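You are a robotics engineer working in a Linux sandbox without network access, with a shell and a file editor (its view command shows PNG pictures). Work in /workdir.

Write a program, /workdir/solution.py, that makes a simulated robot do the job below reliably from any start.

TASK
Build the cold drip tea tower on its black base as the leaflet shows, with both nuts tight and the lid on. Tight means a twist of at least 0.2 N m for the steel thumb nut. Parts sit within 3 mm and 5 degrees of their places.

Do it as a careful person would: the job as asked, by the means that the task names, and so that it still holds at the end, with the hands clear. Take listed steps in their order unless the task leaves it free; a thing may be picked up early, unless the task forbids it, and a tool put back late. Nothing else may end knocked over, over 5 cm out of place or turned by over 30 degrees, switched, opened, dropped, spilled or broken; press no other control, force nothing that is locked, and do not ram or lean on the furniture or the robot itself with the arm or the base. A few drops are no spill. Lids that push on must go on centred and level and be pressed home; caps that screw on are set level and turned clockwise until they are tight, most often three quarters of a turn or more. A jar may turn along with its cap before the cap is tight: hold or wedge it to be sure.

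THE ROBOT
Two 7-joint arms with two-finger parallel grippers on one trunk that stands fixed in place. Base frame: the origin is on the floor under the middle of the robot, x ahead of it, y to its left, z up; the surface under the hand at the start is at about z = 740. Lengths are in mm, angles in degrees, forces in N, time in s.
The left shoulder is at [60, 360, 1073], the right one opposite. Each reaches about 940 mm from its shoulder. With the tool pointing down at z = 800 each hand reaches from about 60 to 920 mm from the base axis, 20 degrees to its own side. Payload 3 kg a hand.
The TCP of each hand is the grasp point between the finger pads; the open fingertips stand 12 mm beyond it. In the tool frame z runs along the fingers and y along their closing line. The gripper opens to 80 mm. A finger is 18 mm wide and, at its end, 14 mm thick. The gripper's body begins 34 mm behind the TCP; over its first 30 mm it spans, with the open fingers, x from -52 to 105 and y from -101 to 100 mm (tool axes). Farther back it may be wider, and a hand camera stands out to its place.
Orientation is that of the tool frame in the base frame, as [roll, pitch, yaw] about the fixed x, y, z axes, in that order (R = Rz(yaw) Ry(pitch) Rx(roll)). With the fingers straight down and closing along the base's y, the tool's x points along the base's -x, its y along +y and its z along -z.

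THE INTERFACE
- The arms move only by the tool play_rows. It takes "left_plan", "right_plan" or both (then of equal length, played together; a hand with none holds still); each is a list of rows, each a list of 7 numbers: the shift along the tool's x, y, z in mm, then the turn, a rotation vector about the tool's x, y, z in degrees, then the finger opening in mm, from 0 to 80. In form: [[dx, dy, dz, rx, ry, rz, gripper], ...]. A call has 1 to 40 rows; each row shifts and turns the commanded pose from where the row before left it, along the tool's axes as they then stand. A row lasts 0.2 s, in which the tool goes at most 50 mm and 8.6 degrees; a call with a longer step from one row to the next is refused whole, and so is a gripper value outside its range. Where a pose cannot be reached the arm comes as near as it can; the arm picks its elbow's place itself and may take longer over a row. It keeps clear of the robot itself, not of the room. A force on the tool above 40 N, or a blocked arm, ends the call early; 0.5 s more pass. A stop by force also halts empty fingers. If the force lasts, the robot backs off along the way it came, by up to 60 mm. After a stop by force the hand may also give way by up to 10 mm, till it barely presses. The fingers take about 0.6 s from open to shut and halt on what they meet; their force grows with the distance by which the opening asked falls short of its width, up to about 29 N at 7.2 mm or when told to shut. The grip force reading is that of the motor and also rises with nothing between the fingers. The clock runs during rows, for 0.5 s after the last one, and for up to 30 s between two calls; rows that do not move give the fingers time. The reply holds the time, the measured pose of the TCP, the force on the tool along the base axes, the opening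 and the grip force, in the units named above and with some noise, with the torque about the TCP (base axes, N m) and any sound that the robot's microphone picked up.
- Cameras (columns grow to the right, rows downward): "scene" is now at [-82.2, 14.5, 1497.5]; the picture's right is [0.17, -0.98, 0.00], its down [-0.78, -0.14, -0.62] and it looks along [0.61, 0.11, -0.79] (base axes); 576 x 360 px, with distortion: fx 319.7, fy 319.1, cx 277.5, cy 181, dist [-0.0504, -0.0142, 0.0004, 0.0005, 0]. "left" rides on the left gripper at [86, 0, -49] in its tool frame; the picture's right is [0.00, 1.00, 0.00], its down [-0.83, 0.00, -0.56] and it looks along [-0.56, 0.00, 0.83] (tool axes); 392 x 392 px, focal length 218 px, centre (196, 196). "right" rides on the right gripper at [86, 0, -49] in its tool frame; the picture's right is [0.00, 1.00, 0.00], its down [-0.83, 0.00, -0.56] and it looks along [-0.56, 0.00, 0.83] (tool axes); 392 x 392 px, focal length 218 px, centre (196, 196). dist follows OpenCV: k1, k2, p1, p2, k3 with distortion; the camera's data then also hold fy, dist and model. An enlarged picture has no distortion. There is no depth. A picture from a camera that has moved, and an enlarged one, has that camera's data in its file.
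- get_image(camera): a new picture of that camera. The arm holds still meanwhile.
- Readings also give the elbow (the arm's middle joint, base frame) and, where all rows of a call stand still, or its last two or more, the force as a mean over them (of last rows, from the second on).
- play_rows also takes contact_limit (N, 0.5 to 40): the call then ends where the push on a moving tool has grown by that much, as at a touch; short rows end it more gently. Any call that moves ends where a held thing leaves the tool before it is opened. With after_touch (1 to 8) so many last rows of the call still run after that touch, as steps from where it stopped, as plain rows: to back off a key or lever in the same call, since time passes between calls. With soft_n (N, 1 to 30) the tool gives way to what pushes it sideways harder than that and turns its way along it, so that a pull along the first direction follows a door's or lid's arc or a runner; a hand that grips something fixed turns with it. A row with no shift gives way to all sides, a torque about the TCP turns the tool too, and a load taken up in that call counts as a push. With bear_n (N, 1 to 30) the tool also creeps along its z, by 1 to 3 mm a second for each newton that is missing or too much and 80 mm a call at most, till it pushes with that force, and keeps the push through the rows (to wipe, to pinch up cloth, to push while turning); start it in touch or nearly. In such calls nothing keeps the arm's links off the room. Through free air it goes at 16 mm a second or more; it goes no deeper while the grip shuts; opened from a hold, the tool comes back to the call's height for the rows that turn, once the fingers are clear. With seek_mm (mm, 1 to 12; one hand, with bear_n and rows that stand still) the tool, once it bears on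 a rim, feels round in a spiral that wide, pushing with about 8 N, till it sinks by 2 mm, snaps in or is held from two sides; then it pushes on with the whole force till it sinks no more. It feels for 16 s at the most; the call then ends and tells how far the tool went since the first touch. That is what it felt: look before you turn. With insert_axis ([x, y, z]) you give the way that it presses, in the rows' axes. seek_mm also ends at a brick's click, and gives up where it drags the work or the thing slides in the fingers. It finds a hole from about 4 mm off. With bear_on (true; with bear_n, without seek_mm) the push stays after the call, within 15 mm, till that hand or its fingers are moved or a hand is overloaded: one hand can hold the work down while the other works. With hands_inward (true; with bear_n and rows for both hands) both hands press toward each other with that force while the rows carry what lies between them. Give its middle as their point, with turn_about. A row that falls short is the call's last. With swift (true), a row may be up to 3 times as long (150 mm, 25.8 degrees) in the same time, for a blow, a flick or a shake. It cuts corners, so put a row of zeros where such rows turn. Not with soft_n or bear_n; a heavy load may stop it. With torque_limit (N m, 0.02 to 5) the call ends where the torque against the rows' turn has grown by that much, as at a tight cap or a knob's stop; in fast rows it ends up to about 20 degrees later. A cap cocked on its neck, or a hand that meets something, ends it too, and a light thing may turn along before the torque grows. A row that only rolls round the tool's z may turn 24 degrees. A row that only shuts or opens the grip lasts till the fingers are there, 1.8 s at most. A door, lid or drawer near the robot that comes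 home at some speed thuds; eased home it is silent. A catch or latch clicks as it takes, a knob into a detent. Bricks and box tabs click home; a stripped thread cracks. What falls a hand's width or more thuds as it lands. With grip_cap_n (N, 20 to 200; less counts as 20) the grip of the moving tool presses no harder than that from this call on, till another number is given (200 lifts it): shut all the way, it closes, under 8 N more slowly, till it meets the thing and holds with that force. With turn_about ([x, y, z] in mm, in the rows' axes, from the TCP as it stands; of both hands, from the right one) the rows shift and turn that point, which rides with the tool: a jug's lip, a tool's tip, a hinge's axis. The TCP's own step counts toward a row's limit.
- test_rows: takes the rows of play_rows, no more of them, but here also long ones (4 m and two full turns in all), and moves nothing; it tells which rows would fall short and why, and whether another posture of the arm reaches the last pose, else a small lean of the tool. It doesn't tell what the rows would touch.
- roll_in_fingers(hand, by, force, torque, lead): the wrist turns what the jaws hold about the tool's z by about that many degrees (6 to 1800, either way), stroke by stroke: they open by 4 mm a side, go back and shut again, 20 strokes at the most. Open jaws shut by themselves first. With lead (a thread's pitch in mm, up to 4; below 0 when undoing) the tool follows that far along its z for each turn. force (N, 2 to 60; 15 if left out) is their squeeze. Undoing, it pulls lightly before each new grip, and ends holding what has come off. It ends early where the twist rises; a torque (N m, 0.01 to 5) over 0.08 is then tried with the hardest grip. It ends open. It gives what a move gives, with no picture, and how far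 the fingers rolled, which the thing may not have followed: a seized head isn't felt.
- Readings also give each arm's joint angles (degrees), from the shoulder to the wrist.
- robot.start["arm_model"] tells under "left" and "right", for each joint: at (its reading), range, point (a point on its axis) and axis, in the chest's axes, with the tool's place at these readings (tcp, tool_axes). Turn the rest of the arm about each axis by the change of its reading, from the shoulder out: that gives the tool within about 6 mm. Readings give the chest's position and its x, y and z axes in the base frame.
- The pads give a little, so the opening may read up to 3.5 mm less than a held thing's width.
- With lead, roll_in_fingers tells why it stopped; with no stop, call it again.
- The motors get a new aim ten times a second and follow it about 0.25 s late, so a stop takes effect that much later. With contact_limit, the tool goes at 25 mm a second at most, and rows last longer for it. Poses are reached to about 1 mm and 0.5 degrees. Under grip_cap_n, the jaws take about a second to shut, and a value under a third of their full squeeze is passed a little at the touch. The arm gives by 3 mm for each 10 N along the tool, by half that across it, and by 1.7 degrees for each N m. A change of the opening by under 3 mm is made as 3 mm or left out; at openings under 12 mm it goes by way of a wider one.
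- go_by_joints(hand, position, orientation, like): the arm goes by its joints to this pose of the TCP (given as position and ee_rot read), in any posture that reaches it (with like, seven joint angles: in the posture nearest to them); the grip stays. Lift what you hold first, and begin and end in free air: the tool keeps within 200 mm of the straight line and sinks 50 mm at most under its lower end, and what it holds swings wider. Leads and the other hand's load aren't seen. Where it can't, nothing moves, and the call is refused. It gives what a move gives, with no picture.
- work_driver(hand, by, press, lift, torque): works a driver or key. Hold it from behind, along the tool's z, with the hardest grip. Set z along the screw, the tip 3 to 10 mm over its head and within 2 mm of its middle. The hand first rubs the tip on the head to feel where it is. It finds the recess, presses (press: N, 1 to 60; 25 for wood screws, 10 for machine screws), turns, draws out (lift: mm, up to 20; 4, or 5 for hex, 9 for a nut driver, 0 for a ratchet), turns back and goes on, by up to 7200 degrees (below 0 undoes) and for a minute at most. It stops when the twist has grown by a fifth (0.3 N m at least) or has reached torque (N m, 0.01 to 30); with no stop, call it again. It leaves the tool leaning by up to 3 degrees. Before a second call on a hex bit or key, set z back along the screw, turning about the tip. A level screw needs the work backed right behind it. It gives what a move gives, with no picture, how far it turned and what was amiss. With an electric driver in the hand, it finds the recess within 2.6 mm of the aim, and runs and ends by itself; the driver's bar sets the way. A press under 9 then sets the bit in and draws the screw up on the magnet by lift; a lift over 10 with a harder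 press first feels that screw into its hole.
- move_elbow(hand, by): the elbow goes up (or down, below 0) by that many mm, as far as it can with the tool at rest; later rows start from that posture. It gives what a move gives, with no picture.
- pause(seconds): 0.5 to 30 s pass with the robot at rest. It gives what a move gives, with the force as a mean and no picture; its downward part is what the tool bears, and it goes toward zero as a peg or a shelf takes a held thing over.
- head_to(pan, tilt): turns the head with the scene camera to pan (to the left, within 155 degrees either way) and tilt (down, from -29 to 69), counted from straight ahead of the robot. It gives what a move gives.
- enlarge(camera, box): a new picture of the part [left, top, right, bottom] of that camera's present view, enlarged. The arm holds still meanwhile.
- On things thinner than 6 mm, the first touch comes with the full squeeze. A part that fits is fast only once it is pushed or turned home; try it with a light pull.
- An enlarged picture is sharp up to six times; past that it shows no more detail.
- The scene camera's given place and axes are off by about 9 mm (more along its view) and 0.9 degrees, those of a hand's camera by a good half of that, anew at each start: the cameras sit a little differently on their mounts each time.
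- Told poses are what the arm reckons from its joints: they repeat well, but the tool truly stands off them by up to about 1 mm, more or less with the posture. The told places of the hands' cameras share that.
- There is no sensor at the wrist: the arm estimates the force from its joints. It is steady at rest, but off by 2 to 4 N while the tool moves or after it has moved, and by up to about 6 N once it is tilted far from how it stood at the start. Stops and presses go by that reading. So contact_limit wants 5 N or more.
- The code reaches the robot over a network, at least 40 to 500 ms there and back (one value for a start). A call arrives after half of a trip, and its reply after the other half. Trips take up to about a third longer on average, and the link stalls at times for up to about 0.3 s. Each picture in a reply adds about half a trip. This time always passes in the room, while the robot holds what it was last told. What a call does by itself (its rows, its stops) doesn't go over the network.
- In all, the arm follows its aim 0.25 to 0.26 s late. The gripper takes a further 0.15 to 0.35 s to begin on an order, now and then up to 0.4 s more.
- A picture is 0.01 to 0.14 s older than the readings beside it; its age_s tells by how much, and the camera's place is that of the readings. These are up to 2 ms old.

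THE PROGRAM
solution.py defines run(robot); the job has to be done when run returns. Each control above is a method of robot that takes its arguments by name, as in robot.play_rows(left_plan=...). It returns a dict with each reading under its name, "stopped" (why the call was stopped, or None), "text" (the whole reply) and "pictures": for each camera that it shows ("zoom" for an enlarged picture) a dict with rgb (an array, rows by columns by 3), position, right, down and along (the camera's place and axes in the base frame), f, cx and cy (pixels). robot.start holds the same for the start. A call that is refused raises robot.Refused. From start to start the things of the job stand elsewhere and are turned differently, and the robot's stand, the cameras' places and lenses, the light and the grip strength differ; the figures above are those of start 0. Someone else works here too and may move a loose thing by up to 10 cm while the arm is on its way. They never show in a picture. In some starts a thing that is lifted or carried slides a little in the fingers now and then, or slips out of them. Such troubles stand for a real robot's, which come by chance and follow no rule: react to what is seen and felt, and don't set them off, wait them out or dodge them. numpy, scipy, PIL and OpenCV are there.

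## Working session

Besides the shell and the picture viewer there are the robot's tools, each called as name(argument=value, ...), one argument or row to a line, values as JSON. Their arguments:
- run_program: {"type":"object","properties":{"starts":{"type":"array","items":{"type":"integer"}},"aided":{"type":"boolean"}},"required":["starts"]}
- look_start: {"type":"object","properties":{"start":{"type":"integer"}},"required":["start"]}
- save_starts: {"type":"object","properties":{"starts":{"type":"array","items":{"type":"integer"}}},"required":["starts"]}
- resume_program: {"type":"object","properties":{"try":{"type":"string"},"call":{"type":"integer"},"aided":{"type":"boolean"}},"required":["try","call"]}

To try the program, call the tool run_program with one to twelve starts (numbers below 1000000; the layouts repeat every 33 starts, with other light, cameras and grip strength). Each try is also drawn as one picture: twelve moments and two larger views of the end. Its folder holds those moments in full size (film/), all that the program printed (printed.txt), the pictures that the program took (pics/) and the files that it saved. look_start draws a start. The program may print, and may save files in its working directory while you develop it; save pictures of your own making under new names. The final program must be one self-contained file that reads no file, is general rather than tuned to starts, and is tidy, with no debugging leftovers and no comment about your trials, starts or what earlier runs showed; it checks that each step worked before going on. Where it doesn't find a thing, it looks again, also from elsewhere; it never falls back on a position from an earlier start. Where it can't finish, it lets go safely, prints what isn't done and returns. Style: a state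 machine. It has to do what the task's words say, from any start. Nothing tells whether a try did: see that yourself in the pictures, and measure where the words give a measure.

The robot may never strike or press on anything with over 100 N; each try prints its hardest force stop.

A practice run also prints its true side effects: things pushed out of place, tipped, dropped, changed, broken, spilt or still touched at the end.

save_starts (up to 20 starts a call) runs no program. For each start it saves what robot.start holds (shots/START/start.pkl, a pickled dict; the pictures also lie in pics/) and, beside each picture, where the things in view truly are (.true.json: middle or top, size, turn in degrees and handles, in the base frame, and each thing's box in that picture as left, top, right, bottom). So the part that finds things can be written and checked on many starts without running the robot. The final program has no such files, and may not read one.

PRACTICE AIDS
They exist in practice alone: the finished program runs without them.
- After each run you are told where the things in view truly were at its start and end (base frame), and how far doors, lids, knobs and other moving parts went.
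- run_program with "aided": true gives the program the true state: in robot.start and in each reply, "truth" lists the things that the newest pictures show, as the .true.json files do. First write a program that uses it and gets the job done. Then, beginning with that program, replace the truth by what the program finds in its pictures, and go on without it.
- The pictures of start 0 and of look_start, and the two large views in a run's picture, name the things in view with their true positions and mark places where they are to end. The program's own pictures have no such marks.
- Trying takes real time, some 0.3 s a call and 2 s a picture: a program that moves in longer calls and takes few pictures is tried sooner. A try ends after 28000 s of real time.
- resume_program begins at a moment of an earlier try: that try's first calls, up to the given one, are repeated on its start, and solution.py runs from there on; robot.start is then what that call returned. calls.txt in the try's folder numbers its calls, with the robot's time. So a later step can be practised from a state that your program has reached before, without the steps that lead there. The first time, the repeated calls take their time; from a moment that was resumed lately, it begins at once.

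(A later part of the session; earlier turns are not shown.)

run_program(
  starts=[16,0,3],
  aided=true,
)

```text
start 16: the program ran to its end; ended at 937 s after 317 calls; force stops 0; side effects: none; picture: runs/010_start16/film.png
truly, at the start (base frame, mm): tea tower base middle [508.0, 85.0, 852.0], turned 1.0 degrees; amber tea flask middle [749.0, 19.0, 773.0], turned -79.0 degrees; green leaf glass middle [820.0, 141.0, 778.0], turned -180.0 degrees; blue water glass middle [348.0, 149.0, 786.0], turned 132.0 degrees; dark lower shelf middle [496.0, -132.0, 747.0], turned -94.0 degrees; pale upper shelf middle [812.0, -154.0, 747.0], turned -164.0 degrees; leaf sieve middle [450.0, 186.0, 769.0], turned 95.0 degrees; wooden tower lid middle [235.0, 12.0, 756.0], turned 151.0 degrees; steel thumb nut middle [617.0, -187.0, 748.0], turned 18.0 degrees; steel thumb nut middle [402.0, 253.0, 748.0], turned -69.0 degrees; tea tower leaflet middle [725.0, 383.0, 873.0], turned -9.0 degrees
truly, at the end (base frame, mm): tea tower base middle [507.0, 86.0, 852.0], turned 0.0 degrees; amber tea flask middle [506.0, 86.0, 797.0], turned -139.0 degrees; green leaf glass middle [505.0, 86.0, 874.0], turned 11.0 degrees; blue water glass middle [506.0, 86.0, 974.0], turned 153.0 degrees; dark lower shelf middle [506.0, 86.0, 851.0], turned 1.0 degrees; pale upper shelf middle [507.0, 85.0, 943.0], turned -180.0 degrees; wooden tower lid middle [506.0, 86.0, 1028.0], turned -80.0 degrees; steel thumb nut middle [571.0, 86.0, 958.0], turned -21.0 degrees; steel thumb nut middle [443.0, 85.0, 958.0], turned -132.0 degrees
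6] yaw 19.71 lean 0.02 moved [ 0.07 -0.04  0.37]
[ 914.0 c304]     rows2 l [505.3, 86.6, 1052.5] [179.9, 0.0, 110.1] F [0.3, 0.8, 1.0] M [-0.04, 0.02, 0.04] w 16.8 j3 57.2  
[ 914.9 c305]     rows2 l [505.4, 86.5, 1052.6] [179.9, 0.0, 110.1] F [0.3, 0.9, 0.9] M [-0.06, 0.03, 0.06] w 16.8 j3 57.2  
[ 915.9 c306]     rows2 l [506.3, 87.9, 1052.6] [179.7, -0.4, 110.1] F [-0.1, 1.0, 0.7] M [-0.22, 0.01, 0.0] w 16.8 j3 57.3  
[ 916.8 c307]     rows2 l [505.5, 87.4, 1052.6] [-179.8, -0.1, 109.8] F [0.4, 0.8, 0.4] M [-0.12, -0.06, -0.05] w 16.8 j3 57.1  
[ 921.1 c308]     rows19 l [505.4, 87.0, 1041.4] [-179.8, 0.0, 109.8] F [-0.3, 1.1, 2.1] M [-0.15, -0.11, 0.1] w 16.8 j3 57.3 stopped in row 19 (left hand): the force on the tool changed by as much as was asked; the commanded pose now lies on the row's line, as far along as the tool got ["stopped in row 19 (left hand): the force on the tool changed by as much as was asked; the commanded pose now lies on the row's line, as far along as the tool got"]
[ 921.1 c308]   sink True foot 84.7 entry 92.0 seat 85.0 off [-0.39  0.23] F [-0.3, 1.1, 2.1]
[ 921.1 c308] STATE release lid cpu 37 pics 89
[ 923.3 c309]     rows8 l [505.5, 86.9, 1041.4] [-179.8, -0.1, 109.8] F [-2.0, 2.1, 9.4] M [-0.16, -0.02, 0.08] w 16.8 j3 57.3  
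[ 924.9 c310]     rows1 l [505.4, 86.9, 1041.4] [-179.8, -0.1, 109.8] F [-0.4, 1.1, 2.0] M [-0.24, -0.16, 0.01] w 23.8 j3 57.3  
[ 926.6 c311]     rows6 l [505.7, 86.7, 1083.3] [-179.8, 0.0, 109.8] F [1.2, 0.6, -0.7] M [-0.13, 0.08, 0.0] w 23.8 j3 55.1  
[ 926.6 c311] STATE check lid cpu 37 pics 89
[ 926.6 c312]   measure lid q 0.84 col 0.94 [ 506.07   87.05 1013.15] yaw 129.71 lean 0.01 moved [-0.22 -0.03 -0.31] | truth-est [-0.07 -1.05 -1.15] yaw -80.0 tilt 0
The lid is in place.
[ 926.6 c312] STATE finish  cpu 38 pics 90
[ 928.1 c313]     rows1 l [505.7, 86.8, 1083.3] [-179.8, -0.1, 109.8] F [1.3, 0.7, -0.7] M [-0.1, 0.06, 0.0] w 31.9 j3 55.1  
[ 929.3 c314]     rows3 l [505.9, 86.3, 1105.0] [-179.9, 0.0, 109.8] F [1.0, 0.6, 0.0] M [-0.16, 0.0, -0.05] w 31.9 j3 54.1  
[ 935.3 c315]     rows27 l [331.1, 520.6, 1151.7] [179.8, 0.0, 179.7] F [2.1, 2.7, 0.8] M [-0.3, 0.21, 0.01] w 31.9 j3 14.3  
[ 936.4 c316]     rows1 r [330.9, -520.5, 1148.1] [179.7, -0.1, -179.8] F [-0.3, -0.3, 1.0] M [0.1, 0.34, -0.01] w 56.6 j3 -4.7  
[ 937.4 c317]     rows2 r [330.9, -520.5, 1148.1] [179.7, -0.1, -179.8] F [-0.3, -0.3, 1.0] M [0.11, 0.34, -0.01] w 56.6 j3 -4.7  
The tower is built.
[ 937.4 c317] END cpu 38 pics 90

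start 0: the program ran to its end; ended at 1357 s after 538 calls; force stops 0; side effects: none; picture: runs/010_start0/film.png
truly, at the start (base frame, mm): tea tower base middle [459.0, 181.0, 852.0], turned 8.0 degrees; amber tea flask middle [665.0, 319.0, 773.0], turned 128.0 degrees; green leaf glass middle [815.0, 232.0, 778.0], turned 8.0 degrees; blue water glass middle [275.0, 245.0, 786.0], turned -36.0 degrees; dark lower shelf middle [627.0, 156.0, 747.0], turned 96.0 degrees; pale upper shelf middle [800.0, -11.0, 747.0], turned -167.0 degrees; leaf sieve middle [295.0, 127.0, 769.0], turned -129.0 degrees; wooden tower lid middle [513.0, -10.0, 756.0], turned 109.0 degrees; steel thumb nut middle [717.0, 172.0, 748.0], turned -129.0 degrees; steel thumb nut middle [432.0, 52.0, 748.0], turned 73.0 degrees; tea tower leaflet middle [681.0, 489.0, 873.0], turned 3.0 degrees
truly, at the end (base frame, mm): tea tower base middle [459.0, 181.0, 852.0], turned 8.0 degrees; amber tea flask middle [459.0, 181.0, 797.0], turned 146.0 degrees; green leaf glass middle [815.0, 232.0, 778.0], turned 8.0 degrees; blue water glass middle [275.0, 245.0, 786.0], turned -36.0 degrees; dark lower shelf middle [459.0, 182.0, 851.0], turned -172.0 degrees; pale upper shelf middle [800.0, -11.0, 747.0], turned -167.0 degrees; leaf sieve middle [295.0, 127.0, 769.0], turned -129.0 degrees; wooden tower lid middle [513.0, -10.0, 756.0], turned 109.0 degrees; steel thumb nut middle [717.0, 172.0, 748.0], turned -129.0 degrees; steel thumb nut middle [432.0, 52.0, 748.0], turned 73.0 degrees
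2] [179.9, -0.1, 179.9] F [-1.4, 0.9, 2.2] M [0.07, -0.12, -0.19] w 80.0 j3 -34.9  
[1278.6 c505]     rows17 l [379.2, 330.8, 1121.6] [179.9, -5.0, 120.2] F [-1.8, -0.3, 1.9] M [-0.01, -0.19, 0.26] w 18.5 j3 -8.4  
[1278.6 c509]   find green glass False  
[1278.6 c509]   leaflet [597.39 490.73 740.01] yaw 6.53 lean 0.00 
[1287.6 c510]     rows17 l [329.1, 520.5, 1151.1] [-179.9, 0.0, -179.8] F [-1.8, 1.2, 1.6] M [-0.22, -0.27, 0.27] w 18.5 j3 -17.7  
[1293.7 c511]     rows26 r [639.9, -299.7, 1120.8] [-179.9, -5.0, -70.1] F [-1.2, -0.5, 0.4] M [0.06, -0.06, -0.16] w 80.0 j3 -97.6  
[1301.6 c516]     rows26 r [329.9, -519.0, 1150.7] [180.0, 0.1, -179.8] F [-0.1, 0.8, 1.0] M [0.14, -0.1, -0.11] w 80.0 j3 -34.4  
[1307.6 c517]     rows26 l [639.9, 301.3, 1122.2] [-179.9, -4.8, 70.2] F [-2.7, 0.8, 0.9] M [-0.05, -0.23, 0.14] w 18.5 j3 -17.5  
[1307.6 c521]   find green glass False  
[1307.6 c521]   leaflet [597.39 490.73 740.01] yaw 6.53 lean 0.00 | truth-est [83.61 -1.73  0.49] yaw 3.0 tilt 0
[1319.4 c522]     rows26 l [329.5, 520.4, 1151.8] [179.9, 0.2, -180.0] F [-2.2, 0.8, 0.6] M [-0.17, -0.3, 0.15] w 18.5 j3 -18.1  
[1325.5 c523]     rows26 r [419.8, -59.6, 1130.7] [-180.0, -9.7, 130.2] F [0.1, 1.4, 0.2] M [0.03, 0.04, -0.06] w 80.0 j3 -3.4  
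[1333.3 c528]     rows26 r [330.0, -519.1, 1150.8] [179.8, 0.1, 179.8] F [-0.2, 1.7, 1.3] M [-0.01, 0.0, -0.23] w 80.0 j3 -34.3  
[1339.4 c529]     rows26 l [419.8, 60.9, 1131.8] [180.0, -10.1, -129.8] F [-1.3, 0.6, 0.9] M [-0.17, -0.11, 0.14] w 18.5 j3 24.6  
[1339.4 c533]   find green glass False  
[1339.4 c533]   leaflet [597.39 490.73 740.01] yaw 6.53 lean 0.00 
green glass, survey: the green glass is not seen
[1339.4 c533] STATE finish green glass cpu 185 pics 311
[1347.0 c534]     rows1 l [419.8, 61.0, 1132.0] [180.0, -10.1, -129.8] F [-1.3, 0.6, 0.8] M [-0.15, -0.1, 0.13] w 26.5 j3 24.6  
[1348.2 c535]     rows2 l [419.8, 60.9, 1132.0] [180.0, -10.1, -129.8] F [-1.2, 0.6, 1.2] M [-0.15, -0.1, 0.14] w 26.5 j3 24.6  
[1354.3 c536]     rows26 l [328.8, 520.3, 1151.4] [179.8, 0.0, -179.8] F [-0.8, 1.1, -0.5] M [-0.17, -0.14, 0.23] w 26.5 j3 -18.1  
[1355.3 c537]     rows1 r [329.9, -519.2, 1150.8] [179.8, 0.1, 179.8] F [0.0, 0.6, 0.3] M [0.05, 0.01, -0.28] w 80.0 j3 -34.3  
[1356.5 c538]     rows2 r [329.9, -519.2, 1150.8] [179.8, 0.1, 179.8] F [0.0, 0.7, 0.2] M [0.04, 0.01, -0.28] w 80.0 j3 -34.3  
Not done: green glass, sieve, pale shelf, first nut, second nut, blue glass, lid
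[1356.5 c538] END cpu 185 pics 311

start 3: the program ran to its end; ended at 974 s after 436 calls; force stops 0; side effects: none; picture: runs/010_start3/film.png
truly, at the start (base frame, mm): tea tower base middle [481.0, -12.0, 852.0], turned 8.0 degrees; amber tea flask middle [864.0, -19.0, 773.0], turned -96.0 degrees; green leaf glass middle [839.0, 98.0, 778.0], turned 33.0 degrees; blue water glass middle [402.0, 191.0, 786.0], turned -50.0 degrees; dark lower shelf middle [708.0, -20.0, 747.0], turned 1.0 degrees; pale upper shelf middle [809.0, -270.0, 747.0], turned -2.0 degrees; leaf sieve middle [298.0, 209.0, 769.0], turned -111.0 degrees; wooden tower lid middle [571.0, -184.0, 756.0], turned -139.0 degrees; steel thumb nut middle [297.0, -215.0, 748.0], turned 45.0 degrees; steel thumb nut middle [665.0, 56.0, 748.0], turned -46.0 degrees; tea tower leaflet middle [701.0, 304.0, 873.0], turned 2.0 degrees
truly, at the end (base frame, mm): tea tower base middle [481.0, -12.0, 852.0], turned 8.0 degrees; amber tea flask middle [482.0, -12.0, 797.0], turned -17.0 degrees; green leaf glass middle [481.0, -12.0, 874.0], turned -118.0 degrees; blue water glass middle [402.0, 191.0, 786.0], turned -50.0 degrees; dark lower shelf middle [481.0, -13.0, 851.0], turned -172.0 degrees; pale upper shelf middle [809.0, -270.0, 747.0], turned -2.0 degrees; leaf sieve middle [353.0, 32.0, 754.0], turned -164.0 degrees; wooden tower lid middle [571.0, -184.0, 756.0], turned -139.0 degrees; steel thumb nut middle [297.0, -215.0, 748.0], turned 45.0 degrees; steel thumb nut middle [665.0, 56.0, 748.0], turned -46.0 degrees
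 1149.9] [-180.0, 0.0, -179.9] F [0.1, 0.3, -0.1] M [0.15, -0.08, -0.14] w 20.2 j3 -22.0  
[ 904.9 c403]     rows17 l [380.1, 329.1, 1120.8] [179.9, -5.0, 120.3] F [1.0, -0.5, 0.0] M [-0.14, 0.09, 0.27] w 57.6 j3 -26.0  
[ 904.9 c407]   find sieve False  
[ 904.9 c407]   leaflet [700.05 319.7  740.02] yaw 4.12 lean 0.01 | truth-est [  0.97 -15.71   0.48] yaw 2.0 tilt 0
[ 912.5 c408]     rows17 l [329.2, 519.6, 1151.2] [179.9, -0.2, -179.7] F [0.9, -0.4, -0.3] M [0.09, 0.0, 0.12] w 57.6 j3 -30.7  
[ 918.3 c409]     rows26 r [639.5, -300.2, 1119.2] [-180.0, -5.0, -69.9] F [-0.3, 0.5, 0.4] M [0.0, -0.02, -0.09] w 20.2 j3 -27.0  
[ 924.5 c414]     rows26 r [329.7, -520.5, 1150.5] [-179.9, 0.0, 179.9] F [1.0, 0.3, -0.2] M [0.02, 0.2, -0.05] w 20.2 j3 -22.1  
[ 930.3 c415]     rows26 l [640.5, 300.4, 1120.9] [-179.9, -4.9, 70.4] F [0.0, 0.5, 0.8] M [-0.16, 0.04, 0.29] w 57.6 j3 -55.8  
[ 930.3 c419]   find sieve False  
[ 930.3 c419]   leaflet [700.05 319.7  740.02] yaw 4.12 lean 0.01 | truth-est [  0.97 -15.71   0.48] yaw 2.0 tilt 0
[ 940.8 c420]     rows26 l [328.5, 519.2, 1151.8] [179.7, -0.1, 180.0] F [0.8, -0.1, 0.0] M [0.1, 0.1, 0.13] w 57.6 j3 -31.5  
[ 946.5 c421]     rows26 r [418.8, -60.8, 1130.4] [-180.0, -9.9, 130.3] F [0.8, 0.2, 0.0] M [-0.16, 0.14, 0.1] w 20.2 j3 18.4  
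[ 952.8 c426]     rows26 r [330.1, -520.9, 1149.5] [179.9, 0.0, -179.9] F [0.8, -0.6, -1.1] M [0.15, 0.29, 0.0] w 20.2 j3 -22.7  
[ 958.6 c427]     rows26 l [420.8, 59.3, 1131.1] [179.9, -9.8, -129.6] F [0.8, -0.8, 0.7] M [-0.04, 0.03, 0.16] w 57.6 j3 3.2  
[ 958.6 c431]   find sieve False  
[ 958.6 c431]   leaflet [700.05 319.7  740.02] yaw 4.12 lean 0.01 
sieve, survey: the sieve is not seen
[ 958.6 c431] STATE finish sieve cpu 115 pics 202
[ 965.3 c432]     rows1 l [420.7, 59.4, 1131.1] [179.9, -9.8, -129.6] F [0.7, -0.8, 0.6] M [-0.04, 0.03, 0.17] w 65.6 j3 3.1  
[ 966.3 c433]     rows2 l [420.8, 59.4, 1131.1] [179.9, -9.8, -129.6] F [0.7, -0.9, 0.5] M [-0.03, 0.03, 0.17] w 65.6 j3 3.1  
[ 972.1 c434]     rows26 l [329.2, 519.6, 1151.3] [-180.0, -0.2, -179.5] F [0.3, -0.3, -0.1] M [-0.1, 0.24, 0.07] w 65.6 j3 -31.5  
[ 973.3 c435]     rows1 r [330.0, -520.6, 1149.7] [179.9, -0.1, -179.9] F [0.0, 0.1, -0.1] M [-0.16, -0.08, -0.18] w 28.2 j3 -22.7  
[ 974.3 c436]     rows2 r [330.0, -520.6, 1149.7] [179.9, -0.1, -179.9] F [0.0, 0.2, 0.0] M [-0.17, -0.09, -0.17] w 28.2 j3 -22.7  
Not done: sieve, pale shelf, first nut, second nut, blue glass, lid
[ 974.3 c436] END cpu 115 pics 202
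```

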